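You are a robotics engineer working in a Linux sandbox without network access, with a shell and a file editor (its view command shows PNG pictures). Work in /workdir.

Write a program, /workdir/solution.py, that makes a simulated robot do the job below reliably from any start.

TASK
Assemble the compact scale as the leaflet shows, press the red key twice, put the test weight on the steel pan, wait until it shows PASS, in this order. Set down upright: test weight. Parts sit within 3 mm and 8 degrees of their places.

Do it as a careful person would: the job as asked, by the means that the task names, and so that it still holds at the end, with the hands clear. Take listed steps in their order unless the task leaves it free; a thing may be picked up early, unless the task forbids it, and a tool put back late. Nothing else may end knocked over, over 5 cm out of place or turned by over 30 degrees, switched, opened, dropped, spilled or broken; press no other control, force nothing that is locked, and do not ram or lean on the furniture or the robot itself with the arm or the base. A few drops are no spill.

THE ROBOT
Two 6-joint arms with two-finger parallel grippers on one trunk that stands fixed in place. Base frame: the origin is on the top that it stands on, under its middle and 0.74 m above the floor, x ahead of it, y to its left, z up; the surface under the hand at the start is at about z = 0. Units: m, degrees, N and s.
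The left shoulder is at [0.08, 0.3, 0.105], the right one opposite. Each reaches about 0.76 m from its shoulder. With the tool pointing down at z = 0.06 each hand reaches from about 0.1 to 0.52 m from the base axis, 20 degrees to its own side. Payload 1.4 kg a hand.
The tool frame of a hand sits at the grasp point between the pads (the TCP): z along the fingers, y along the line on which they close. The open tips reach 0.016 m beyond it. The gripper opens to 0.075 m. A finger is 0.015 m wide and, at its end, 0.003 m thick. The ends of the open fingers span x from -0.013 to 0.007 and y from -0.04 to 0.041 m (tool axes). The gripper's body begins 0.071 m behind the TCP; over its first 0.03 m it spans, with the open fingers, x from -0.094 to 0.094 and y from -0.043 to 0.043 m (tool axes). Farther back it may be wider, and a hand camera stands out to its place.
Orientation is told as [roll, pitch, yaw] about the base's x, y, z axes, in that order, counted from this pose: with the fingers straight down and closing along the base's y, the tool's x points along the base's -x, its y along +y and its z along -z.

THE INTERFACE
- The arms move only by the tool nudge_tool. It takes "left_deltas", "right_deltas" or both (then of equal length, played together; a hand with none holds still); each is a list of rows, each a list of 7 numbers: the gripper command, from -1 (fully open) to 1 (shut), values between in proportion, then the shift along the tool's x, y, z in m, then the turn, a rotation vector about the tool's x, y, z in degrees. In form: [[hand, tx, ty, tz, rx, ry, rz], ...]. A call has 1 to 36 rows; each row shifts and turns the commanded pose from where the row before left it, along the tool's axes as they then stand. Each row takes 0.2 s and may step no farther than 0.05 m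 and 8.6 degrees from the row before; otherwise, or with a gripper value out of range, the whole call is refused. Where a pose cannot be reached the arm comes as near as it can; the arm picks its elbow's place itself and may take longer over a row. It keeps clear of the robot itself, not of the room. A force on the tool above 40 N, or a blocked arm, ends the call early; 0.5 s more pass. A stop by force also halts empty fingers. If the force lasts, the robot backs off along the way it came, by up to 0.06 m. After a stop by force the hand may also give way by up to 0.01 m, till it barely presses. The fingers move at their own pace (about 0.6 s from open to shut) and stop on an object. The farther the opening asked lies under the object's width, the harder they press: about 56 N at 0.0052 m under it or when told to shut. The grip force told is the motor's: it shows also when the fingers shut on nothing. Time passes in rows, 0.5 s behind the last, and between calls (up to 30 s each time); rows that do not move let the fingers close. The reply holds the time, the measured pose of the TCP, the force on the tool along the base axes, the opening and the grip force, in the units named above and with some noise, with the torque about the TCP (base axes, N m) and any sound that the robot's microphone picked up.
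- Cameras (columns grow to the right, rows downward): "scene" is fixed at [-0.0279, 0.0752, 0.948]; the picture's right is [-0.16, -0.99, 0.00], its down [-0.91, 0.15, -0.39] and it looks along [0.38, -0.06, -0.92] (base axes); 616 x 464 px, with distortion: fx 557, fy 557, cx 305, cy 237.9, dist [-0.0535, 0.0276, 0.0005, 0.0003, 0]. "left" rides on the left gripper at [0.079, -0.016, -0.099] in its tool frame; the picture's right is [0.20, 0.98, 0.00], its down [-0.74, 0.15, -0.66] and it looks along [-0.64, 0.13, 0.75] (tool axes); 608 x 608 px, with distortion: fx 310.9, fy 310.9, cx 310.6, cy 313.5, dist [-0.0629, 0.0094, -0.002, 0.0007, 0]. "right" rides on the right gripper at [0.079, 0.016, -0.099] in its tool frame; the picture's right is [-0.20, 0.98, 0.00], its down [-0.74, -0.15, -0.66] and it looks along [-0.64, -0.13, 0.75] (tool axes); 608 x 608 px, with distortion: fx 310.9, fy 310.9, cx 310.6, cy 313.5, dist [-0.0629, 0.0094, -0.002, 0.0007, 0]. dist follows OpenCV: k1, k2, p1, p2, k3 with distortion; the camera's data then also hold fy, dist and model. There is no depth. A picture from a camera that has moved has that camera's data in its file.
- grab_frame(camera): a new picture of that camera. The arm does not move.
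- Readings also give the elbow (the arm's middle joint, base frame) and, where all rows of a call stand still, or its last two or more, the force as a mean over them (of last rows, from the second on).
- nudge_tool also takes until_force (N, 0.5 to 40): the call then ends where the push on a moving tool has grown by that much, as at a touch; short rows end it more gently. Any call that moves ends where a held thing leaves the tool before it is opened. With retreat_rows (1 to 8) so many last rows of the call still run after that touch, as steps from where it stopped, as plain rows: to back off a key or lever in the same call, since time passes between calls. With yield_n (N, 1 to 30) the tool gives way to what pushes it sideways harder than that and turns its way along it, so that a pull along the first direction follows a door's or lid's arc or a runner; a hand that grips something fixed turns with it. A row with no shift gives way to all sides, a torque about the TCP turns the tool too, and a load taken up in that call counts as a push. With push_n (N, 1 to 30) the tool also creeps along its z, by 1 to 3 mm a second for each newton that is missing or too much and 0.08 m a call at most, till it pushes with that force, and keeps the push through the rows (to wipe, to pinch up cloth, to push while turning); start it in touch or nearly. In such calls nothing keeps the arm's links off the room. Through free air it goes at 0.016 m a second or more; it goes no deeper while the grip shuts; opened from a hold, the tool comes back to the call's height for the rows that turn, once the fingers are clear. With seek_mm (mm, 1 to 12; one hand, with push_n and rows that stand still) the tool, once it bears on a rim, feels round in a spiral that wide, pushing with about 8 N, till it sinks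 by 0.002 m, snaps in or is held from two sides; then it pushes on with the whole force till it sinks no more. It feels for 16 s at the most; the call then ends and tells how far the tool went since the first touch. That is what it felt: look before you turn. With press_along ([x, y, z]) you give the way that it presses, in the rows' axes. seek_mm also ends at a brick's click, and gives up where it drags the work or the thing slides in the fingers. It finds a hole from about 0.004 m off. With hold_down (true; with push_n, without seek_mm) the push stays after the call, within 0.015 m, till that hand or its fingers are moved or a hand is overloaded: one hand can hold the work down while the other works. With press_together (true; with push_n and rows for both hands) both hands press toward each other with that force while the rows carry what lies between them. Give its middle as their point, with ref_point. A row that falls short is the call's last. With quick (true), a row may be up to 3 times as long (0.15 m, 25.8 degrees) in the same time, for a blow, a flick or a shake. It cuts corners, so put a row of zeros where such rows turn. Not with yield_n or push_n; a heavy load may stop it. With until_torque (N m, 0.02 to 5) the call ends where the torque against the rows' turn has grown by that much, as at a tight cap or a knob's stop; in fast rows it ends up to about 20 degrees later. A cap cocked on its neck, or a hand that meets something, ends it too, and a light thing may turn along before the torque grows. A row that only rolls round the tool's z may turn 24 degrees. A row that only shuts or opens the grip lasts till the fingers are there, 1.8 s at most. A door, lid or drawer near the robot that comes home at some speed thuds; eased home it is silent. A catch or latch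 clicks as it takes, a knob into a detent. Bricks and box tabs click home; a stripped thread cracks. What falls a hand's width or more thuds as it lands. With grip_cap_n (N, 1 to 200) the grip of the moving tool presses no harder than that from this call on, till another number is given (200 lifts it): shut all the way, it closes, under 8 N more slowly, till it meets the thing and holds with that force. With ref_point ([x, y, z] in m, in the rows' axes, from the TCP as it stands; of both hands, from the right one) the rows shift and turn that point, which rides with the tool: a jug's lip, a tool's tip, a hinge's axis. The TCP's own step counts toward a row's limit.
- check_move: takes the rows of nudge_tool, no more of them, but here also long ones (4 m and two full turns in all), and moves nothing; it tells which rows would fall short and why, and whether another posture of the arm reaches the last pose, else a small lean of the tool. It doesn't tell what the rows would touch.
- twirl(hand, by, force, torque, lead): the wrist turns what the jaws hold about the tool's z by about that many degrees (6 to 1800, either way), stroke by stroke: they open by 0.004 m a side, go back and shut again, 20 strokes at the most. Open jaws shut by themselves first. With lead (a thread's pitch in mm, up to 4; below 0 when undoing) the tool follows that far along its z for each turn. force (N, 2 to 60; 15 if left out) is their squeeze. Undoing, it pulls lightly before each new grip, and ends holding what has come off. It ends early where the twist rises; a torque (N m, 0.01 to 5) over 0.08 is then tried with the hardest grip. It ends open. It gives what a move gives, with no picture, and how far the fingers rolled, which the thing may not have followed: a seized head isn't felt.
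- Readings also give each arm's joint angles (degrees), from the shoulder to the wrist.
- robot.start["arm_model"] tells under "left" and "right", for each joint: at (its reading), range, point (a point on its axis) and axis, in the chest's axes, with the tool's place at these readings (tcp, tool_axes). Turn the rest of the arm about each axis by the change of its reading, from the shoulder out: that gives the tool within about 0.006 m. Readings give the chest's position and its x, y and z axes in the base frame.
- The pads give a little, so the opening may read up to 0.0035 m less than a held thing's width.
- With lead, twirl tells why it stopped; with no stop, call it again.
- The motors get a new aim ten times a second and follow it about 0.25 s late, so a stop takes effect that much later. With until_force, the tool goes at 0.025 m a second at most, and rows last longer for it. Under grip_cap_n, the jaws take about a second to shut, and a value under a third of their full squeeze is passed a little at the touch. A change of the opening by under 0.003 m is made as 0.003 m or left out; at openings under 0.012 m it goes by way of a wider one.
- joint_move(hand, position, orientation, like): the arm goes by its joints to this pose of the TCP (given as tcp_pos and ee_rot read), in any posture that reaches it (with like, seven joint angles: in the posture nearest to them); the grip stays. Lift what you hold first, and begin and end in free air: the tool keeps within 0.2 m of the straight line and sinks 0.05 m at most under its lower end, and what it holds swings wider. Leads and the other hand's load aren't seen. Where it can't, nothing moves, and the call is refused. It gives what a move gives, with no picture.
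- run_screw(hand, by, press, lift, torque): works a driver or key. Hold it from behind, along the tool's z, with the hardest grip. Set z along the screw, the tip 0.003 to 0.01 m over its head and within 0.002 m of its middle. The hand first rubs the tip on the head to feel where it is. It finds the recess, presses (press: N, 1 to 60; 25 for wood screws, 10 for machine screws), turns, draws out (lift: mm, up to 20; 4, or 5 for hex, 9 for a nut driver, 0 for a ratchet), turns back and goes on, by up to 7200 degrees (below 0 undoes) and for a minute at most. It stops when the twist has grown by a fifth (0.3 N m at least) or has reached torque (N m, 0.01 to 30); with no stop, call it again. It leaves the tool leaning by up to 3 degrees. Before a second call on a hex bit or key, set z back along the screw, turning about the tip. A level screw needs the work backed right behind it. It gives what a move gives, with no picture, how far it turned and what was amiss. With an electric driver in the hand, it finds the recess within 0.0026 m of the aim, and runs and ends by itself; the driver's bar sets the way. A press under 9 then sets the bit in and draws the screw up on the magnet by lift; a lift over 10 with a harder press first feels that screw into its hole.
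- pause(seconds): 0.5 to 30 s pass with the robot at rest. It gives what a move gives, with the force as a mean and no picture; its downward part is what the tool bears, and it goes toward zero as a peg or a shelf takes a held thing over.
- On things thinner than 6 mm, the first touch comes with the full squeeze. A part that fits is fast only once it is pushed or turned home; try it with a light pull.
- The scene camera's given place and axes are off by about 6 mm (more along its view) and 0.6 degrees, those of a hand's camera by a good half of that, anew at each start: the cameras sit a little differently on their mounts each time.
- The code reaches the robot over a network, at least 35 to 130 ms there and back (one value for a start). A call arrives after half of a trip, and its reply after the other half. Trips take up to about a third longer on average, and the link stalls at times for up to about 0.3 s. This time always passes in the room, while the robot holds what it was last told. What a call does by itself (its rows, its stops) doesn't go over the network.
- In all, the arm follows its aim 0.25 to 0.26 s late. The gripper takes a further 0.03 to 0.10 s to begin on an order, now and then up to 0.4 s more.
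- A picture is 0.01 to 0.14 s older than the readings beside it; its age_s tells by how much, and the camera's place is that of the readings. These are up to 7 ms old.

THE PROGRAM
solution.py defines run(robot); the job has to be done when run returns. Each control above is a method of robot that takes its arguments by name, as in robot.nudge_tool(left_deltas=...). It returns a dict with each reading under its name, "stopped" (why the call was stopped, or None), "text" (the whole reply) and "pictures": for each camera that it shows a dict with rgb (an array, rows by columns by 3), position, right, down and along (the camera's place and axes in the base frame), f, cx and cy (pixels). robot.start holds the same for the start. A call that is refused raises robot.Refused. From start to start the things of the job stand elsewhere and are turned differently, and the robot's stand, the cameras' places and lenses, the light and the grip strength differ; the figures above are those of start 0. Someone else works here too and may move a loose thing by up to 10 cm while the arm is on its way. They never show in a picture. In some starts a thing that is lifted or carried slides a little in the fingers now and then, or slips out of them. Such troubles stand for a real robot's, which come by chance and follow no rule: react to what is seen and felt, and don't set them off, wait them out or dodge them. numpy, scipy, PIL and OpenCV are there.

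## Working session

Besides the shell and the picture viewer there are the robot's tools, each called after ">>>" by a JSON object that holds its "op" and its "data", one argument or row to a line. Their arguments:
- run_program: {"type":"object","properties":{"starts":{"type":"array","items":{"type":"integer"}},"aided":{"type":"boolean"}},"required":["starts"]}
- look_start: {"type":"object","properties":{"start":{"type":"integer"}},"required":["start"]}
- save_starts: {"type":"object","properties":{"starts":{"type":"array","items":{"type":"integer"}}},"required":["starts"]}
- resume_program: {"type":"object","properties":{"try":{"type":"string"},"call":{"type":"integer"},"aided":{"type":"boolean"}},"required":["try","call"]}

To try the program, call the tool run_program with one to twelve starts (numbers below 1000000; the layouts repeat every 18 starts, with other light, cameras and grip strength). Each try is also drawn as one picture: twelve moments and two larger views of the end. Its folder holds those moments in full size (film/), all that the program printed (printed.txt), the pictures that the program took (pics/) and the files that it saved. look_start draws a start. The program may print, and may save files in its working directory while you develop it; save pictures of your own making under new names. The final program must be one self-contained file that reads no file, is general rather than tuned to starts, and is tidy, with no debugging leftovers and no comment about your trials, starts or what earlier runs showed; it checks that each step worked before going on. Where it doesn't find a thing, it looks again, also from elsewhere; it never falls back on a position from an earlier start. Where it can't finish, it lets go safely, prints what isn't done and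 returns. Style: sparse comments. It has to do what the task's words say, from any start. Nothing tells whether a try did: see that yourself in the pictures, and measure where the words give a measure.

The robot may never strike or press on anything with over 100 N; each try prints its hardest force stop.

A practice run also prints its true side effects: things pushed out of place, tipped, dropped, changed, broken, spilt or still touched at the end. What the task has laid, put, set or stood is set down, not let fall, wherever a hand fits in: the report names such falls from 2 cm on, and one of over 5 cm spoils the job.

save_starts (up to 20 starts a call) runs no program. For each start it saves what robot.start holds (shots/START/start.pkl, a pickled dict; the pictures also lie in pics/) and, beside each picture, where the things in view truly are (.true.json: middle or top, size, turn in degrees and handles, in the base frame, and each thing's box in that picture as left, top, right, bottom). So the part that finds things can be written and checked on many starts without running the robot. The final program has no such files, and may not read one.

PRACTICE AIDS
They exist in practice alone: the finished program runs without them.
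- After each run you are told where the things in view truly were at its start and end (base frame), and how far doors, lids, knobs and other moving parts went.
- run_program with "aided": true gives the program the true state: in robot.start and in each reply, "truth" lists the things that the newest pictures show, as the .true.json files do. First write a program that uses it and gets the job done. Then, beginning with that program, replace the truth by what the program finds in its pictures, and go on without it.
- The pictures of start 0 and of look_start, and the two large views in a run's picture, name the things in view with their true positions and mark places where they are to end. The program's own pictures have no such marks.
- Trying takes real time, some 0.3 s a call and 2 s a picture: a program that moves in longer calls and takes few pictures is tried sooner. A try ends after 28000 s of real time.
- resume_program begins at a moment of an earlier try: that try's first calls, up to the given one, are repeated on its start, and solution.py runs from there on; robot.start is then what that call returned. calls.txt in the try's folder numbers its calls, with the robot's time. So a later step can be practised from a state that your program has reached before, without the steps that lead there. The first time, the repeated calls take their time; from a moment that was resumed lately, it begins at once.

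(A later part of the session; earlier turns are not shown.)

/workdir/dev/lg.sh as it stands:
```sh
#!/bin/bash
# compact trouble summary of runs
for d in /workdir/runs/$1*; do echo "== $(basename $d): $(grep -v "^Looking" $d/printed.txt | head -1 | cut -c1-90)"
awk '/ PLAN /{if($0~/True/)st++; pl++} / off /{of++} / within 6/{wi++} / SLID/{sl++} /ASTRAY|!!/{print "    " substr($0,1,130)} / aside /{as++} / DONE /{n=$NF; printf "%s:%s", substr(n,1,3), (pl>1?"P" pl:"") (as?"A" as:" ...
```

>>> {"op": "run_program", "data": {
  "starts": [108,109,110,111,112,113,114,115,116,117,118,119],
  "aided": true
}}

```text
start 108: the program ran to its end; ended at 752 s after 515 calls; force stops 0; side effects: none; picture: runs/057_start108/film.png
truly, at the start (base frame, m): dust seal middle [0.294, 0.112, 0.014], turned -132.0 degrees; steel pan middle [0.475, -0.143, 0.014], turned 24.0 degrees; pan guard middle [0.366, -0.26, 0.018], turned 0.0 degrees; penlight battery middle [0.276, 0.171, 0.016], turned 159.0 degrees; penlight battery middle [0.367, 0.162, 0.016], turned -155.0 degrees; battery cover middle [0.48, 0.168, 0.018], turned 166.0 degrees; bubble level middle [0.241, 0.227, 0.017], turned 112.0 degrees; pan support middle [0.303, -0.123, 0.019], turned -90.0 degrees; red key middle [0.305, -0.032, 0.031], slid to -0.0 (shut 0.0, open 0.002); test weight middle [0.184, -0.187, 0.019], turned -88.0 degrees; steel pan top [0.475, -0.143, 0.019], turned 24.0 degrees; compact scale middle [0.368, 0.002, 0.03], turned -90.0 degrees; grey key middle [0.282, -0.032, 0.031], slid to -0.0 (shut 0.0, open 0.002); scale job board middle [0.368, 0.002, 0.012], turned -90.0 degrees; leaflet middle [0.628, 0.002, 0.133], turned -90.0 degrees
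truly, at the end (base frame, m): dust seal middle [0.365, 0.002, 0.034], turned -44.0 degrees; steel pan middle [0.365, 0.002, 0.05], turned -90.0 degrees; pan guard middle [0.365, 0.002, 0.038], turned 90.0 degrees; battery cover middle [0.437, 0.002, 0.038], turned 90.0 degrees; bubble level middle [0.347, -0.04, 0.031], turned 81.0 degrees; pan support middle [0.365, 0.002, 0.046], turned -89.0 degrees; red key middle [0.306, -0.032, 0.031], slid to -0.0 (shut 0.0, open 0.002); test weight middle [0.366, 0.0, 0.088], turned 103.0 degrees; steel pan top [0.365, 0.002, 0.055], turned -90.0 degrees; compact scale middle [0.369, 0.002, 0.03], turned -90.0 degrees; grey key middle [0.283, -0.032, 0.031], slid to -0.0 (shut 0.0, open 0.002); scale job board middle [0.368, 0.002, 0.012], turned -90.0 degrees; leaflet middle [0.628, 0.002, 0.133], turned -90.0 degrees
truly, parts that move: red key slides from 0 (shut) to 2 (open) mm: -0 at the start, -0 to 1.5 on the way, -0 at the end; grey key slides from 0 (shut) to 2 (open) mm: -0 at the start, -0 to -0 on the way, -0 at the end
The scale is assembled and shows PASS.
calls 515 views 130 t 751.9 real 1142  snap snap snap snap snap click click

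start 109: the program ran to its end; ended at 668 s after 497 calls; force stops 0; side effects: none; picture: runs/057_start109/film.png
truly, at the start (base frame, m): dust seal middle [0.186, 0.159, 0.014], turned 114.0 degrees; steel pan middle [0.363, -0.123, 0.014], turned -90.0 degrees; pan guard middle [0.334, -0.227, 0.018], turned 63.0 degrees; penlight battery middle [0.323, 0.24, 0.016], turned 5.0 degrees; penlight battery middle [0.192, 0.256, 0.016], turned -9.0 degrees; battery cover middle [0.388, 0.117, 0.018], turned -115.0 degrees; bubble level middle [0.256, 0.273, 0.008], turned -180.0 degrees; pan support middle [0.265, -0.101, 0.016], turned 82.0 degrees; red key middle [0.255, -0.032, 0.031], slid to -0.0 (shut 0.0, open 0.002); test weight middle [0.222, -0.233, 0.042], turned -14.0 degrees; steel pan top [0.363, -0.123, 0.019], turned -90.0 degrees; compact scale middle [0.318, 0.002, 0.03], turned -90.0 degrees; scale job board middle [0.318, 0.002, 0.012], turned -90.0 degrees; grey key middle [0.232, -0.032, 0.031], slid to -0.0 (shut 0.0, open 0.002); leaflet middle [0.579, 0.009, 0.133], turned -90.0 degrees; duster middle [0.568, 0.702, 0.021], its own corners [[0.507, 0.675, 0.001], [0.473, 0.751, 0.004], [0.582, 0.651, 0.042], [0.623, 0.618, 0.001]], 21% lying open
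truly, at the end (base frame, m): steel pan middle [0.314, 0.002, 0.05], turned -90.0 degrees; pan guard middle [0.314, 0.002, 0.038], turned 90.0 degrees; battery cover middle [0.386, 0.002, 0.038], turned -90.0 degrees; bubble level middle [0.296, -0.04, 0.031], turned 4.0 degrees; red key middle [0.255, -0.032, 0.031], slid to -0.0 (shut 0.0, open 0.002); test weight middle [0.312, 0.002, 0.088], turned -118.0 degrees; steel pan top [0.314, 0.002, 0.055], turned -90.0 degrees; compact scale middle [0.318, 0.002, 0.03], turned -90.0 degrees; scale job board middle [0.318, 0.002, 0.012], turned -90.0 degrees; grey key middle [0.232, -0.032, 0.031], slid to -0.0 (shut 0.0, open 0.002); leaflet middle [0.579, 0.009, 0.133], turned -90.0 degrees; duster middle [0.568, 0.702, 0.021], its own corners [[0.507, 0.675, 0.001], [0.473, 0.751, 0.004], [0.582, 0.651, 0.042], [0.623, 0.618, 0.001]], 21% lying open
truly, parts that move: red key slides from 0 (shut) to 2 (open) mm: -0 at the start, -0 to 1.5 on the way, -0 at the end; grey key slides from 0 (shut) to 2 (open) mm: -0 at the start, -0 to -0 on the way, -0 at the end
The scale is assembled and shows PASS.
calls 497 views 127 t 667.8 real 1009  snap snap snap snap snap click click

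start 110: the program ran to its end; ended at 708 s after 509 calls; force stops 0; side effects: none; picture: runs/057_start110/film.png
truly, at the start (base frame, m): dust seal middle [0.358, 0.211, 0.014], turned 103.0 degrees; steel pan middle [0.413, -0.173, 0.014], turned -90.0 degrees; pan guard middle [0.464, -0.296, 0.018], turned -134.0 degrees; penlight battery middle [0.177, -0.016, 0.007], turned 143.0 degrees; penlight battery middle [0.268, 0.26, 0.007], turned 34.0 degrees; battery cover middle [0.392, 0.133, 0.018], turned -165.0 degrees; bubble level middle [0.224, 0.145, 0.008], turned -81.0 degrees; pan support middle [0.247, -0.277, 0.016], turned 144.0 degrees; red key middle [0.305, -0.082, 0.031], slid to -0.0 (shut 0.0, open 0.002); test weight middle [0.335, -0.286, 0.042], turned -171.0 degrees; steel pan top [0.413, -0.173, 0.019], turned -90.0 degrees; compact scale middle [0.368, -0.048, 0.03], turned -90.0 degrees; grey key middle [0.282, -0.082, 0.031], slid to -0.0 (shut 0.0, open 0.002); scale job board middle [0.368, -0.048, 0.012], turned -90.0 degrees; leaflet middle [0.628, -0.048, 0.133], turned -90.0 degrees; duster middle [0.618, 0.652, 0.021], its own corners [[0.557, 0.625, 0.001], [0.523, 0.701, 0.004], [0.632, 0.601, 0.042], [0.673, 0.568, 0.001]], 21% lying open
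truly, at the end (base frame, m): dust seal middle [0.364, -0.047, 0.034], turned -96.0 degrees; steel pan middle [0.364, -0.047, 0.05], turned -90.0 degrees; pan guard middle [0.364, -0.048, 0.038], turned -90.0 degrees; battery cover middle [0.436, -0.048, 0.038], turned 90.0 degrees; bubble level middle [0.346, -0.09, 0.031], turned 140.0 degrees; red key middle [0.305, -0.082, 0.031], slid to -0.0 (shut 0.0, open 0.002); test weight middle [0.364, -0.047, 0.088], turned -3.0 degrees; steel pan top [0.364, -0.047, 0.055], turned -90.0 degrees; compact scale middle [0.368, -0.048, 0.03], turned -90.0 degrees; grey key middle [0.282, -0.082, 0.031], slid to -0.0 (shut 0.0, open 0.002); scale job board middle [0.368, -0.048, 0.012], turned -90.0 degrees; leaflet middle [0.628, -0.048, 0.133], turned -90.0 degrees; duster middle [0.618, 0.652, 0.021], its own corners [[0.557, 0.625, 0.001], [0.523, 0.701, 0.004], [0.632, 0.601, 0.042], [0.673, 0.568, 0.001]], 21% lying open
truly, parts that move: red key slides from 0 (shut) to 2 (open) mm: -0 at the start, -0 to 1.5 on the way, -0 at the end; grey key slides from 0 (shut) to 2 (open) mm: -0 at the start, -0 to -0 on the way, -0 at the end
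Looking again: the battery is not where it was.
The scale is assembled and shows PASS.
calls 509 views 132 t 708.3 real 1074  snap snap snap snap snap click click

start 111: the program ran to its end; ended at 763 s after 780 calls; force stops 0; side effects: none; picture: runs/057_start111/film.png
truly, at the start (base frame, m): dust seal middle [0.218, 0.199, 0.014], turned -97.0 degrees; steel pan middle [0.363, -0.073, 0.014], turned -90.0 degrees; pan guard middle [0.4, -0.21, 0.018], turned -65.0 degrees; penlight battery middle [0.119, 0.13, 0.007], turned -85.0 degrees; penlight battery middle [0.3, 0.308, 0.016], turned -135.0 degrees; battery cover middle [0.433, 0.185, 0.018], turned 15.0 degrees; bubble level middle [0.227, 0.278, 0.017], turned 95.0 degrees; pan support middle [0.193, -0.05, 0.016], turned 95.0 degrees; red key middle [0.255, 0.018, 0.031], slid to -0.0 (shut 0.0, open 0.002); test weight middle [0.189, -0.143, 0.042], turned -116.0 degrees; steel pan top [0.363, -0.073, 0.019], turned -90.0 degrees; compact scale middle [0.318, 0.052, 0.03], turned -90.0 degrees; scale job board middle [0.318, 0.052, 0.012], turned -90.0 degrees; leaflet middle [0.584, 0.043, 0.133], turned -89.0 degrees; grey key middle [0.232, 0.018, 0.031], slid to -0.0 (shut 0.0, open 0.002)
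truly, at the end (base frame, m): steel pan middle [0.314, 0.053, 0.05], turned -90.0 degrees; pan guard middle [0.314, 0.053, 0.038], turned -90.0 degrees; battery cover middle [0.387, 0.052, 0.038], turned -90.0 degrees; bubble level middle [0.296, 0.011, 0.031], turned 156.0 degrees; red key middle [0.255, 0.019, 0.031], slid to -0.0 (shut 0.0, open 0.002); test weight middle [0.315, 0.052, 0.088], turned -175.0 degrees; steel pan top [0.314, 0.053, 0.055], turned -90.0 degrees; compact scale middle [0.319, 0.052, 0.03], turned -90.0 degrees; scale job board middle [0.318, 0.052, 0.012], turned -90.0 degrees; leaflet middle [0.584, 0.043, 0.133], turned -89.0 degrees; grey key middle [0.232, 0.019, 0.031], slid to -0.0 (shut 0.0, open 0.002)
truly, parts that move: red key slides from 0 (shut) to 2 (open) mm: -0 at the start, -0 to 1.5 on the way, -0 at the end; grey key slides from 0 (shut) to 2 (open) mm: -0 at the start, -0 to -0 on the way, -0 at the end
Looking again: the battery is not where it was.
The scale is assembled and shows PASS.
calls 780 views 130 t 763.3 real 1088  snap snap snap snap snap click click

start 112: the program ran to its end; ended at 708 s after 504 calls; force stops 0; side effects: none; picture: runs/057_start112/film.png
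truly, at the start (base frame, m): dust seal middle [0.227, 0.156, 0.011], turned 101.0 degrees; steel pan middle [0.407, -0.107, 0.014], turned -77.0 degrees; pan guard middle [0.446, -0.267, 0.017], turned -32.0 degrees; penlight battery middle [0.244, 0.071, 0.016], turned -92.0 degrees; penlight battery middle [0.321, 0.239, 0.016], turned 128.0 degrees; battery cover middle [0.484, 0.187, 0.018], turned 70.0 degrees; bubble level middle [0.24, 0.212, 0.017], turned -161.0 degrees; pan support middle [0.312, -0.138, 0.016], turned 93.0 degrees; red key middle [0.305, -0.032, 0.031], slid to -0.0 (shut 0.0, open 0.002); test weight middle [0.286, -0.313, 0.019], turned 178.0 degrees; steel pan top [0.407, -0.107, 0.019], turned -77.0 degrees; compact scale middle [0.368, 0.002, 0.03], turned -90.0 degrees; grey key middle [0.282, -0.032, 0.031], slid to -0.0 (shut 0.0, open 0.002); scale job board middle [0.368, 0.002, 0.012], turned -90.0 degrees; leaflet middle [0.634, 0.046, 0.133], turned -90.0 degrees
truly, at the end (base frame, m): steel pan middle [0.365, 0.003, 0.05], turned -91.0 degrees; pan guard middle [0.364, 0.003, 0.038], turned -90.0 degrees; battery cover middle [0.437, 0.002, 0.038], turned -90.0 degrees; bubble level middle [0.346, -0.039, 0.031], turned -148.0 degrees; red key middle [0.305, -0.031, 0.031], slid to -0.0 (shut 0.0, open 0.002); test weight middle [0.366, 0.003, 0.088], turned -27.0 degrees; steel pan top [0.365, 0.003, 0.055], turned -91.0 degrees; compact scale middle [0.369, 0.003, 0.03], turned -90.0 degrees; grey key middle [0.282, -0.031, 0.031], slid to -0.0 (shut 0.0, open 0.002); scale job board middle [0.368, 0.002, 0.012], turned -90.0 degrees; leaflet middle [0.634, 0.046, 0.133], turned -90.0 degrees
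truly, parts that move: red key slides from 0 (shut) to 2 (open) mm: -0 at the start, -0 to 1.5 on the way, -0 at the end; grey key slides from 0 (shut) to 2 (open) mm: -0 at the start, -0 to -0 on the way, -0 at the end
The scale is assembled and shows PASS.
calls 504 views 128 t 708.0 real 1018  snap snap snap snap snap click click

start 113: the program ran to its end; ended at 684 s after 485 calls; force stops 0; side effects: none; picture: runs/057_start113/film.png
truly, at the start (base frame, m): dust seal middle [0.174, 0.154, 0.01], turned -118.0 degrees; steel pan middle [0.42, -0.124, 0.014], turned 51.0 degrees; pan guard middle [0.424, -0.235, 0.018], turned 162.0 degrees; penlight battery middle [0.246, 0.311, 0.007], turned -48.0 degrees; penlight battery middle [0.251, 0.208, 0.016], turned 55.0 degrees; battery cover middle [0.351, 0.277, 0.015], turned -29.0 degrees; bubble level middle [0.164, -0.082, 0.008], turned -88.0 degrees; pan support middle [0.31, -0.196, 0.016], turned 5.0 degrees; red key middle [0.255, -0.032, 0.031], slid to -0.0 (shut 0.0, open 0.002); test weight middle [0.223, -0.145, 0.042], turned -74.0 degrees; steel pan top [0.42, -0.124, 0.019], turned 51.0 degrees; compact scale middle [0.318, 0.002, 0.03], turned -90.0 degrees; leaflet middle [0.581, 0.071, 0.133], turned -91.0 degrees; scale job board middle [0.318, 0.002, 0.012], turned -90.0 degrees; grey key middle [0.232, -0.032, 0.031], slid to -0.0 (shut 0.0, open 0.002)
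truly, at the end (base frame, m): steel pan middle [0.314, 0.002, 0.05], turned -90.0 degrees; pan guard middle [0.314, 0.002, 0.038], turned -90.0 degrees; battery cover middle [0.386, 0.002, 0.038], turned -90.0 degrees; bubble level middle [0.296, -0.04, 0.031], turned -4.0 degrees; red key middle [0.255, -0.032, 0.031], slid to -0.0 (shut 0.0, open 0.002); test weight middle [0.314, 0.002, 0.088], turned -65.0 degrees; steel pan top [0.314, 0.002, 0.055], turned -90.0 degrees; compact scale middle [0.318, 0.002, 0.03], turned -90.0 degrees; leaflet middle [0.581, 0.071, 0.133], turned -91.0 degrees; scale job board middle [0.318, 0.002, 0.012], turned -90.0 degrees; grey key middle [0.232, -0.032, 0.031], slid to -0.0 (shut 0.0, open 0.002); duster middle [0.568, 0.702, 0.021], its own corners [[0.507, 0.675, 0.001], [0.473, 0.751, 0.004], [0.582, 0.651, 0.042], [0.623, 0.618, 0.001]], 21% lying open
truly, parts that move: red key slides from 0 (shut) to 2 (open) mm: -0 at the start, -0 to 1.5 on the way, -0 at the end; grey key slides from 0 (shut) to 2 (open) mm: -0 at the start, -0 to -0 on the way, -0 at the end
Looking again: the steel pan has slipped from the hand.
The scale is assembled and shows PASS.
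calls 485 views 125 t 683.5 real 988  snap snap snap snap snap click click

start 114: the program ran to its end; ended at 994 s after 683 calls; force stops 0; side effects: none; picture: runs/057_start114/film.png
truly, at the start (base frame, m): dust seal middle [0.287, -0.088, 0.014], turned 73.0 degrees; steel pan middle [0.402, -0.116, 0.014], turned -18.0 degrees; pan guard middle [0.389, -0.236, 0.018], turned -16.0 degrees; penlight battery middle [0.172, 0.057, 0.013], turned -6.0 degrees; penlight battery middle [0.25, 0.184, 0.016], turned -166.0 degrees; battery cover middle [0.436, 0.15, 0.018], turned -105.0 degrees; bubble level middle [0.169, 0.097, 0.008], turned -88.0 degrees; pan support middle [0.17, -0.24, 0.009], turned 46.0 degrees; red key middle [0.255, -0.032, 0.031], slid to -0.0 (shut 0.0, open 0.002); test weight middle [0.281, -0.175, 0.042], turned 73.0 degrees; steel pan top [0.402, -0.116, 0.019], turned -18.0 degrees; compact scale middle [0.318, 0.002, 0.03], turned -90.0 degrees; grey key middle [0.232, -0.032, 0.031], slid to -0.0 (shut 0.0, open 0.002); scale job board middle [0.318, 0.002, 0.012], turned -90.0 degrees; leaflet middle [0.578, 0.002, 0.133], turned -90.0 degrees
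truly, at the end (base frame, m): steel pan middle [0.313, 0.002, 0.05], turned -90.0 degrees; pan guard middle [0.314, 0.003, 0.038], turned -90.0 degrees; battery cover middle [0.386, 0.002, 0.038], turned -90.0 degrees; bubble level middle [0.296, -0.04, 0.031], turned 136.0 degrees; red key middle [0.255, -0.032, 0.031], slid to -0.0 (shut 0.0, open 0.002); test weight middle [0.314, 0.003, 0.088], turned 87.0 degrees; steel pan top [0.313, 0.002, 0.055], turned -90.0 degrees; compact scale middle [0.318, 0.002, 0.03], turned -90.0 degrees; grey key middle [0.232, -0.032, 0.031], slid to -0.0 (shut 0.0, open 0.002); scale job board middle [0.318, 0.002, 0.012], turned -90.0 degrees; leaflet middle [0.578, 0.002, 0.133], turned -90.0 degrees
truly, parts that move: red key slides from 0 (shut) to 2 (open) mm: -0 at the start, -0 to 1.5 on the way, -0 at the end; grey key slides from 0 (shut) to 2 (open) mm: -0 at the start, -0 to -0 on the way, -0 at the end
Looking again: the bubble level is not where it was.
Looking again: the bubble level is not where it was.
Looking again: the bubble level is not where it was.
The scale is assembled and shows PASS.
calls 683 views 169 t 993.9 real 1578  snap snap snap snap snap click click

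start 115: the program ran to its end; ended at 684 s after 461 calls; force stops 0; side effects: none; picture: runs/057_start115/film.png
truly, at the start (base frame, m): dust seal middle [0.293, 0.218, 0.011], turned -74.0 degrees; steel pan middle [0.413, -0.173, 0.014], turned -90.0 degrees; pan guard middle [0.462, -0.261, 0.018], turned -143.0 degrees; penlight battery middle [0.32, 0.14, 0.016], turned 127.0 degrees; penlight battery middle [0.287, 0.283, 0.007], turned -39.0 degrees; battery cover middle [0.448, 0.203, 0.018], turned 172.0 degrees; bubble level middle [0.243, 0.087, 0.017], turned -23.0 degrees; pan support middle [0.376, -0.275, 0.016], turned 3.0 degrees; red key middle [0.305, -0.082, 0.031], slid to -0.0 (shut 0.0, open 0.002); test weight middle [0.237, -0.287, 0.042], turned 14.0 degrees; steel pan top [0.413, -0.173, 0.019], turned -90.0 degrees; compact scale middle [0.368, -0.048, 0.03], turned -90.0 degrees; grey key middle [0.282, -0.082, 0.031], slid to -0.0 (shut 0.0, open 0.002); scale job board middle [0.368, -0.048, 0.012], turned -90.0 degrees; leaflet middle [0.628, -0.048, 0.133], turned -90.0 degrees; duster middle [0.618, 0.652, 0.021], its own corners [[0.557, 0.625, 0.001], [0.523, 0.701, 0.004], [0.632, 0.601, 0.042], [0.673, 0.568, 0.001]], 21% lying open
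truly, at the end (base frame, m): dust seal middle [0.364, -0.047, 0.034], turned -122.0 degrees; steel pan middle [0.364, -0.048, 0.05], turned -90.0 degrees; pan guard middle [0.364, -0.048, 0.038], turned -90.0 degrees; battery cover middle [0.436, -0.048, 0.038], turned 90.0 degrees; bubble level middle [0.346, -0.09, 0.031], turned 161.0 degrees; pan support middle [0.364, -0.048, 0.046], turned -90.0 degrees; red key middle [0.305, -0.082, 0.031], slid to -0.0 (shut 0.0, open 0.002); test weight middle [0.364, -0.048, 0.088], turned 55.0 degrees; steel pan top [0.364, -0.048, 0.055], turned -90.0 degrees; compact scale middle [0.368, -0.048, 0.03], turned -90.0 degrees; grey key middle [0.282, -0.082, 0.031], slid to -0.0 (shut 0.0, open 0.002); scale job board middle [0.368, -0.048, 0.012], turned -90.0 degrees; leaflet middle [0.628, -0.048, 0.133], turned -90.0 degrees; duster middle [0.618, 0.652, 0.021], its own corners [[0.557, 0.625, 0.001], [0.523, 0.701, 0.004], [0.632, 0.601, 0.042], [0.673, 0.568, 0.001]], 21% lying open
truly, parts that move: red key slides from 0 (shut) to 2 (open) mm: -0 at the start, -0 to 1.5 on the way, -0 at the end; grey key slides from 0 (shut) to 2 (open) mm: -0 at the start, -0 to -0 on the way, -0 at the end
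The scale is assembled and shows PASS.
calls 461 views 116 t 684.4 real 1029  snap snap snap snap snap click click

start 116: the program ran to its end; ended at 635 s after 447 calls; force stops 0; side effects: none; picture: runs/057_start116/film.png
truly, at the start (base frame, m): dust seal middle [0.18, 0.014, 0.012], turned 70.0 degrees; steel pan middle [0.363, -0.123, 0.014], turned -90.0 degrees; pan guard middle [0.37, -0.25, 0.018], turned 164.0 degrees; penlight battery middle [0.175, 0.308, 0.007], turned 34.0 degrees; penlight battery middle [0.227, 0.184, 0.016], turned -122.0 degrees; battery cover middle [0.351, 0.116, 0.018], turned 101.0 degrees; bubble level middle [0.294, 0.198, 0.017], turned 150.0 degrees; pan support middle [0.253, -0.123, 0.019], turned -90.0 degrees; red key middle [0.255, -0.032, 0.031], slid to -0.0 (shut 0.0, open 0.002); test weight middle [0.211, -0.193, 0.042], turned -23.0 degrees; steel pan top [0.363, -0.123, 0.019], turned -90.0 degrees; compact scale middle [0.318, 0.002, 0.03], turned -90.0 degrees; leaflet middle [0.578, 0.053, 0.133], turned -89.0 degrees; scale job board middle [0.318, 0.002, 0.012], turned -90.0 degrees; grey key middle [0.232, -0.032, 0.031], slid to -0.0 (shut 0.0, open 0.002); duster middle [0.568, 0.702, 0.021], its own corners [[0.507, 0.675, 0.001], [0.473, 0.751, 0.004], [0.582, 0.651, 0.042], [0.623, 0.618, 0.001]], 21% lying open
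truly, at the end (base frame, m): steel pan middle [0.314, 0.003, 0.05], turned -90.0 degrees; pan guard middle [0.314, 0.002, 0.038], turned 90.0 degrees; battery cover middle [0.386, 0.003, 0.038], turned 90.0 degrees; bubble level middle [0.296, -0.04, 0.031], turned 152.0 degrees; red key middle [0.255, -0.032, 0.031], slid to -0.0 (shut 0.0, open 0.002); test weight middle [0.314, 0.002, 0.088], turned -42.0 degrees; steel pan top [0.314, 0.003, 0.055], turned -90.0 degrees; compact scale middle [0.318, 0.002, 0.03], turned -90.0 degrees; leaflet middle [0.578, 0.053, 0.133], turned -89.0 degrees; grey key middle [0.232, -0.032, 0.031], slid to -0.0 (shut 0.0, open 0.002); scale job board middle [0.318, 0.002, 0.012], turned -90.0 degrees; duster middle [0.568, 0.702, 0.021], its own corners [[0.507, 0.675, 0.001], [0.473, 0.751, 0.004], [0.582, 0.651, 0.042], [0.623, 0.618, 0.001]], 21% lying open
truly, parts that move: red key slides from 0 (shut) to 2 (open) mm: -0 at the start, -0 to 1.5 on the way, -0 at the end; grey key slides from 0 (shut) to 2 (open) mm: -0 at the start, -0 to -0 on the way, -0 at the end
The scale is assembled and shows PASS.
calls 447 views 114 t 635.2 real 887  snap snap snap snap snap click click

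start 117: the program ran to its end; ended at 586 s after 402 calls; force stops 0; side effects: none; picture: runs/057_start117/film.png
truly, at the start (base frame, m): dust seal middle [0.246, 0.242, 0.014], turned -40.0 degrees; steel pan middle [0.413, -0.073, 0.014], turned -90.0 degrees; pan guard middle [0.456, -0.16, 0.018], turned 146.0 degrees; penlight battery middle [0.254, 0.178, 0.016], turned 57.0 degrees; penlight battery middle [0.369, 0.19, 0.016], turned -35.0 degrees; battery cover middle [0.478, 0.272, 0.018], turned -133.0 degrees; bubble level middle [0.242, 0.1, 0.017], turned 172.0 degrees; pan support middle [0.247, -0.08, 0.016], turned -124.0 degrees; red key middle [0.305, 0.018, 0.031], slid to -0.0 (shut 0.0, open 0.002); test weight middle [0.363, -0.193, 0.042], turned -145.0 degrees; steel pan top [0.413, -0.073, 0.019], turned -90.0 degrees; compact scale middle [0.368, 0.052, 0.03], turned -90.0 degrees; scale job board middle [0.368, 0.052, 0.012], turned -90.0 degrees; grey key middle [0.282, 0.018, 0.031], slid to -0.0 (shut 0.0, open 0.002); leaflet middle [0.628, 0.052, 0.133], turned -90.0 degrees
truly, at the end (base frame, m): steel pan middle [0.364, 0.052, 0.05], turned -90.0 degrees; pan guard middle [0.363, 0.051, 0.038], turned 90.0 degrees; battery cover middle [0.436, 0.052, 0.038], turned 90.0 degrees; bubble level middle [0.346, 0.01, 0.031], turned 127.0 degrees; red key middle [0.305, 0.018, 0.031], slid to -0.0 (shut 0.0, open 0.002); test weight middle [0.364, 0.052, 0.088], turned 124.0 degrees; steel pan top [0.364, 0.052, 0.055], turned -90.0 degrees; compact scale middle [0.368, 0.052, 0.03], turned -90.0 degrees; scale job board middle [0.368, 0.052, 0.012], turned -90.0 degrees; grey key middle [0.282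, 0.018, 0.031], slid to -0.0 (shut 0.0, open 0.002); leaflet middle [0.628, 0.052, 0.133], turned -90.0 degrees
truly, parts that move: red key slides from 0 (shut) to 2 (open) mm: -0 at the start, -0 to 1.5 on the way, -0 at the end; grey key slides from 0 (shut) to 2 (open) mm: -0 at the start, -0 to -0 on the way, -0 at the end
The scale is assembled and shows PASS.
calls 402 views 101 t 585.7 real 832  snap snap snap snap snap click click

start 118: the program ran to its end; ended at 643 s after 444 calls; force stops 0; side effects: none; picture: runs/057_start118/film.png
truly, at the start (base frame, m): dust seal middle [0.227, 0.293, 0.011], turned 145.0 degrees; steel pan middle [0.454, -0.068, 0.014], turned -176.0 degrees; pan guard middle [0.445, -0.158, 0.018], turned -94.0 degrees; penlight battery middle [0.383, 0.3, 0.016], turned -84.0 degrees; penlight battery middle [0.25, 0.25, 0.016], turned 176.0 degrees; battery cover middle [0.47, 0.196, 0.018], turned -10.0 degrees; bubble level middle [0.239, 0.172, 0.017], turned -71.0 degrees; pan support middle [0.335, -0.13, 0.016], turned -83.0 degrees; red key middle [0.305, 0.018, 0.031], slid to -0.0 (shut 0.0, open 0.002); test weight middle [0.27, -0.2, 0.042], turned -25.0 degrees; steel pan top [0.454, -0.068, 0.019], turned -176.0 degrees; compact scale middle [0.368, 0.052, 0.03], turned -90.0 degrees; scale job board middle [0.368, 0.052, 0.012], turned -90.0 degrees; grey key middle [0.282, 0.018, 0.031], slid to -0.0 (shut 0.0, open 0.002); leaflet middle [0.622, 0.066, 0.133], turned -91.0 degrees
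truly, at the end (base frame, m): steel pan middle [0.364, 0.051, 0.05], turned 90.0 degrees; pan guard middle [0.364, 0.052, 0.038], turned -90.0 degrees; battery cover middle [0.436, 0.052, 0.038], turned -90.0 degrees; bubble level middle [0.346, 0.01, 0.031], turned -29.0 degrees; red key middle [0.305, 0.018, 0.031], slid to -0.0 (shut 0.0, open 0.002); test weight middle [0.365, 0.052, 0.088], turned 19.0 degrees; steel pan top [0.364, 0.051, 0.055], turned -90.0 degrees; compact scale middle [0.368, 0.052, 0.03], turned -90.0 degrees; scale job board middle [0.368, 0.052, 0.012], turned -90.0 degrees; grey key middle [0.282, 0.018, 0.031], slid to -0.0 (shut 0.0, open 0.002); leaflet middle [0.622, 0.066, 0.133], turned -91.0 degrees
truly, parts that move: red key slides from 0 (shut) to 2 (open) mm: -0 at the start, -0 to 1.5 on the way, -0 at the end; grey key slides from 0 (shut) to 2 (open) mm: -0 at the start, -0 to -0 on the way, -0 at the end
The scale is assembled and shows PASS.
calls 444 views 116 t 642.9 real 952  snap snap snap snap snap click click

start 119: the program ran to its end; ended at 791 s after 562 calls; force stops 0; side effects: none; picture: runs/057_start119/film.png
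truly, at the start (base frame, m): dust seal middle [0.242, 0.105, 0.014], turned 110.0 degrees; steel pan middle [0.449, -0.16, 0.014], turned -78.0 degrees; pan guard middle [0.38, -0.317, 0.016], turned 77.0 degrees; penlight battery middle [0.2, -0.091, 0.007], turned -99.0 degrees; penlight battery middle [0.31, 0.205, 0.016], turned 18.0 degrees; battery cover middle [0.478, 0.081, 0.018], turned -173.0 degrees; bubble level middle [0.38, 0.06, 0.017], turned -55.0 degrees; pan support middle [0.376, 0.159, 0.016], turned -172.0 degrees; red key middle [0.305, -0.082, 0.031], slid to -0.0 (shut 0.0, open 0.002); test weight middle [0.263, -0.301, 0.042], turned 76.0 degrees; steel pan top [0.449, -0.16, 0.019], turned -78.0 degrees; compact scale middle [0.368, -0.048, 0.03], turned -90.0 degrees; grey key middle [0.282, -0.082, 0.031], slid to -0.0 (shut 0.0, open 0.002); scale job board middle [0.368, -0.048, 0.012], turned -90.0 degrees; leaflet middle [0.628, -0.048, 0.133], turned -90.0 degrees; duster middle [0.618, 0.652, 0.021], its own corners [[0.557, 0.625, 0.001], [0.523, 0.701, 0.004], [0.632, 0.601, 0.042], [0.673, 0.568, 0.001]], 21% lying open
truly, at the end (base frame, m): steel pan middle [0.364, -0.047, 0.05], turned -90.0 degrees; pan guard middle [0.364, -0.048, 0.038], turned 90.0 degrees; battery cover middle [0.436, -0.047, 0.038], turned 90.0 degrees; bubble level middle [0.346, -0.089, 0.031], turned -98.0 degrees; red key middle [0.305, -0.082, 0.031], slid to -0.0 (shut 0.0, open 0.002); test weight middle [0.364, -0.046, 0.088], turned 115.0 degrees; steel pan top [0.364, -0.047, 0.055], turned -90.0 degrees; compact scale middle [0.368, -0.047, 0.03], turned -90.0 degrees; grey key middle [0.282, -0.082, 0.031], slid to -0.0 (shut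 0.0, open 0.002); scale job board middle [0.368, -0.048, 0.012], turned -90.0 degrees; leaflet middle [0.628, -0.048, 0.133], turned -90.0 degrees; duster middle [0.618, 0.652, 0.021], its own corners [[0.557, 0.625, 0.001], [0.523, 0.701, 0.004], [0.632, 0.601, 0.042], [0.673, 0.568, 0.001]], 21% lying open
truly, parts that move: red key slides from 0 (shut) to 2 (open) mm: -0 at the start, -0 to 1.5 on the way, -0 at the end; grey key slides from 0 (shut) to 2 (open) mm: -0 at the start, -0 to -0 on the way, -0 at the end
Looking again: the steel pan is not where it was.
The scale is assembled and shows PASS.
calls 562 views 147 t 790.9 real 1114  snap snap snap snap snap click click
```

```bash
cd /workdir; bash dev/lg.sh 057 | cut -c1-170; grep -E "level|ASTRAY" runs/057_start114/log.txt | cut -c1-130 | head -40
```

```text
== 057_start108: The scale is assembled and shows PASS.
bat:P2A1o3 bat:P2A1 cov: lev: sea:o3 gua: sup: pan: wei:P3A1  | rest P0 A0 o0 w0 S0
== 057_start109: The scale is assembled and shows PASS.
bat:o3 bat:P2A1 cov:S1 lev:P2A1 sea:o3 gua:o3 sup:P2A1 pan: wei:  | rest P0 A0 o0 w0 S0
== 057_start110: The scale is assembled and shows PASS.
    c69 v21 ASTRAY the battery is not where it was
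bat:P2A1 bat: cov: lev: sea:P2A1o5 gua: sup: pan: wei:  | rest P0 A0 o0 w0 S0
== 057_start111: The scale is assembled and shows PASS.
    c71 v21 ASTRAY the battery is not where it was
    c107 v31 !! nudge_tool None [('left hand out of reach, approached as far as the arm can', "row 22 (row 22: the arm would meet the 
bat:P132A1 bat:P2A1 cov:o3 lev: sea: gua: sup: pan:o3 wei:  | rest P0 A0 o0 w0 S0
== 057_start112: The scale is assembled and shows PASS.
bat: bat:P2A1 cov:o3 lev: sea: gua: sup:P2A1o3w2 pan: wei:P2A1  | rest P0 A0 o0 w0 S0
== 057_start113: The scale is assembled and shows PASS.
bat: bat: cov: lev:P2A1 sea: gua: sup:     c348 v87 !! nudge_tool stopped in row 4 (right hand): the held thing left the tool; the commanded pose is now the measured one 
    c349 v87 ASTRAY the steel pan has slipped from the hand
pan:P2 wei:  | rest P0 A0 o0 w0 S0
== 057_start114: The scale is assembled and shows PASS.
bat:     c102 v28 ASTRAY the bubble level is not where it was
bat:P2A1 cov:o3w2     c243 v63 ASTRAY the bubble level is not where it was
    c319 v81 ASTRAY the bubble level is not where it was
lev:P7A2 sea: gua: sup:P11A1 pan: wei:  | rest P0 A0 o0 w0 S0
== 057_start115: The scale is assembled and shows PASS.
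bat: bat:P2A1 cov: lev: sea: gua: sup: pan: wei:  | rest P0 A0 o0 w0 S0
== 057_start116: The scale is assembled and shows PASS.
bat: bat:P2A1 cov: lev: sea: gua: sup: pan: wei:  | rest P0 A0 o0 w0 S0
== 057_start117: The scale is assembled and shows PASS.
bat: bat: cov: lev: sea: gua: sup: pan: wei:  | rest P0 A0 o0 w0 S0
== 057_start118: The scale is assembled and shows PASS.
bat: bat: cov: lev: sea: gua: sup: pan:P2A1o7 wei:  | rest P0 A0 o0 w0 S0
== 057_start119: The scale is assembled and shows PASS.
bat: bat:P3A2o14w6S6 cov:S3 lev: sea: gua: sup:     c429 v109 ASTRAY the steel pan is not where it was
pan: wei:  | rest P0 A0 o0 w0 S0
c64 v19 found bubble level 0.82 err[-0.4 0.1 0.2] tilt 90
c70 v21 inspect bubble level 0.84 102 [0.1 0.2 0.2] err[-0.3 0.2 0.4] tilt 90
c102 v28 inspect bubble level 0.00 0 [0.7 0.9 -0.3] err[79.3 -22.1 -0.1] tilt 90
c102 v28 ASTRAY the bubble level is not where it was
c134 v38 found bubble level 0.87 err[-0.7 0.4 -0.5] tilt 90
c243 v63 inspect bubble level 0.29 32 [0.6 -3.1 -0.2] err[-0.1 -2.7 -0.5] tilt 90
c243 v63 ASTRAY the bubble level is not where it was
c275 v73 found bubble level 0.86 err[-0.7 0.5 -0.3] tilt 90
c283 v75 inspect bubble level 0.56 47 [0.3 1.2 0.6] err[-0.4 1.7 0.4] tilt 90
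c283 v75 PLAN bubble level left 5.89 True 16.00 14.00 [-100.9 -94.0 30.4] [-0.5 -0.4 -0.8]
c285 v75 PLAN bubble level left 6.11 True 16.00 14.00 [-102.4 -94.0 29.5] [-0.4 -0.3 -0.9]
c287 v75 PLAN bubble level left 6.76 True 16.00 14.00 [-104.1 -94.1 28.2] [-0.3 -0.2 -0.9]
c289 v75 PLAN bubble level left 7.88 True 16.00 14.00 [18.4 -106.0 30.1] [-0.4 -0.3 -0.9]
c291 v75 PLAN bubble level left 8.64 True 16.00 14.00 [-103.0 -94.0 29.0] [-0.3 -0.2 -0.9]
c319 v81 inspect bubble level 0.38 31 [3.3 1.0 0.6] err[-0.7 -0.0 0.1] tilt 90
c319 v81 ASTRAY the bubble level is not where it was
c353 v91 flat bubble level 0.84 err[0.2 0.3 0.5] tilt 90
c365 v95 found bubble level 0.98 err[0.3 0.2 0.5] tilt 90
c373 v97 inspect bubble level 0.96 123 [-0.0 0.0 -0.1] err[0.3 0.3 0.3] tilt 90
c373 v97 PLAN bubble level left 6.26 True 16.00 14.00 [-102.4 -94.0 29.5] [-0.0 -0.5 -0.8]
c401 v103 inspect bubble level 0.91 129 [-1.0 0.2 0.2] err[-0.0 -0.8 -0.3] tilt 0
c401 v103 PLAN bubble level right 0.13 False 16.00 14.00 [-23.6 -40.4 48.5] [0.1 -0.0 -1.0]
c430 v108 DONE bubble level
```

```bash
cd /workdir && ls && wc -l src/* && grep -n "barred" src/*.py | head -20
```

```text
build.py
dev
pics
runs
shots
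solution.py
src
src_v1
src_v2
src_v3
src_v4
src_v5
src_v6
src_v7
src_v8
src_v9
start0
v
  121 src/p1_geom.py
   62 src/p2_kin.py
  219 src/p3_vision.py
  193 src/p4_models.py
  229 src/p5_arm.py
  101 src/p6_terrain.py
  245 src/p7_find.py
   76 src/p8_plan.py
  660 src/p9_job.py
 1906 total
src/p9_job.py:79:        self.loose, self.fitted, self.unseen, self.handled, self.barred = [], [], [self.UNSEEN], {}, set()
src/p9_job.py:311:    def approach(self, step, barred):
src/p9_job.py:318:            barred.add((arm, step.place.tobytes()))
src/p9_job.py:322:            barred.add((arm, step.tool.tobytes()))
src/p9_job.py:525:            barred = set(self.barred)
src/p9_job.py:527:                if len(barred) < 150 and barred.isdisjoint((step.arm, M.tobytes()) for M in (step.tool, step.place)):
src/p9_job.py:529:                    goal, rise = step.place @ inv(step.tool) @ part.pose, self.approach(step, barred)
src/p9_job.py:539:            self.barred.add((step.arm, step.place.tobytes()))
```

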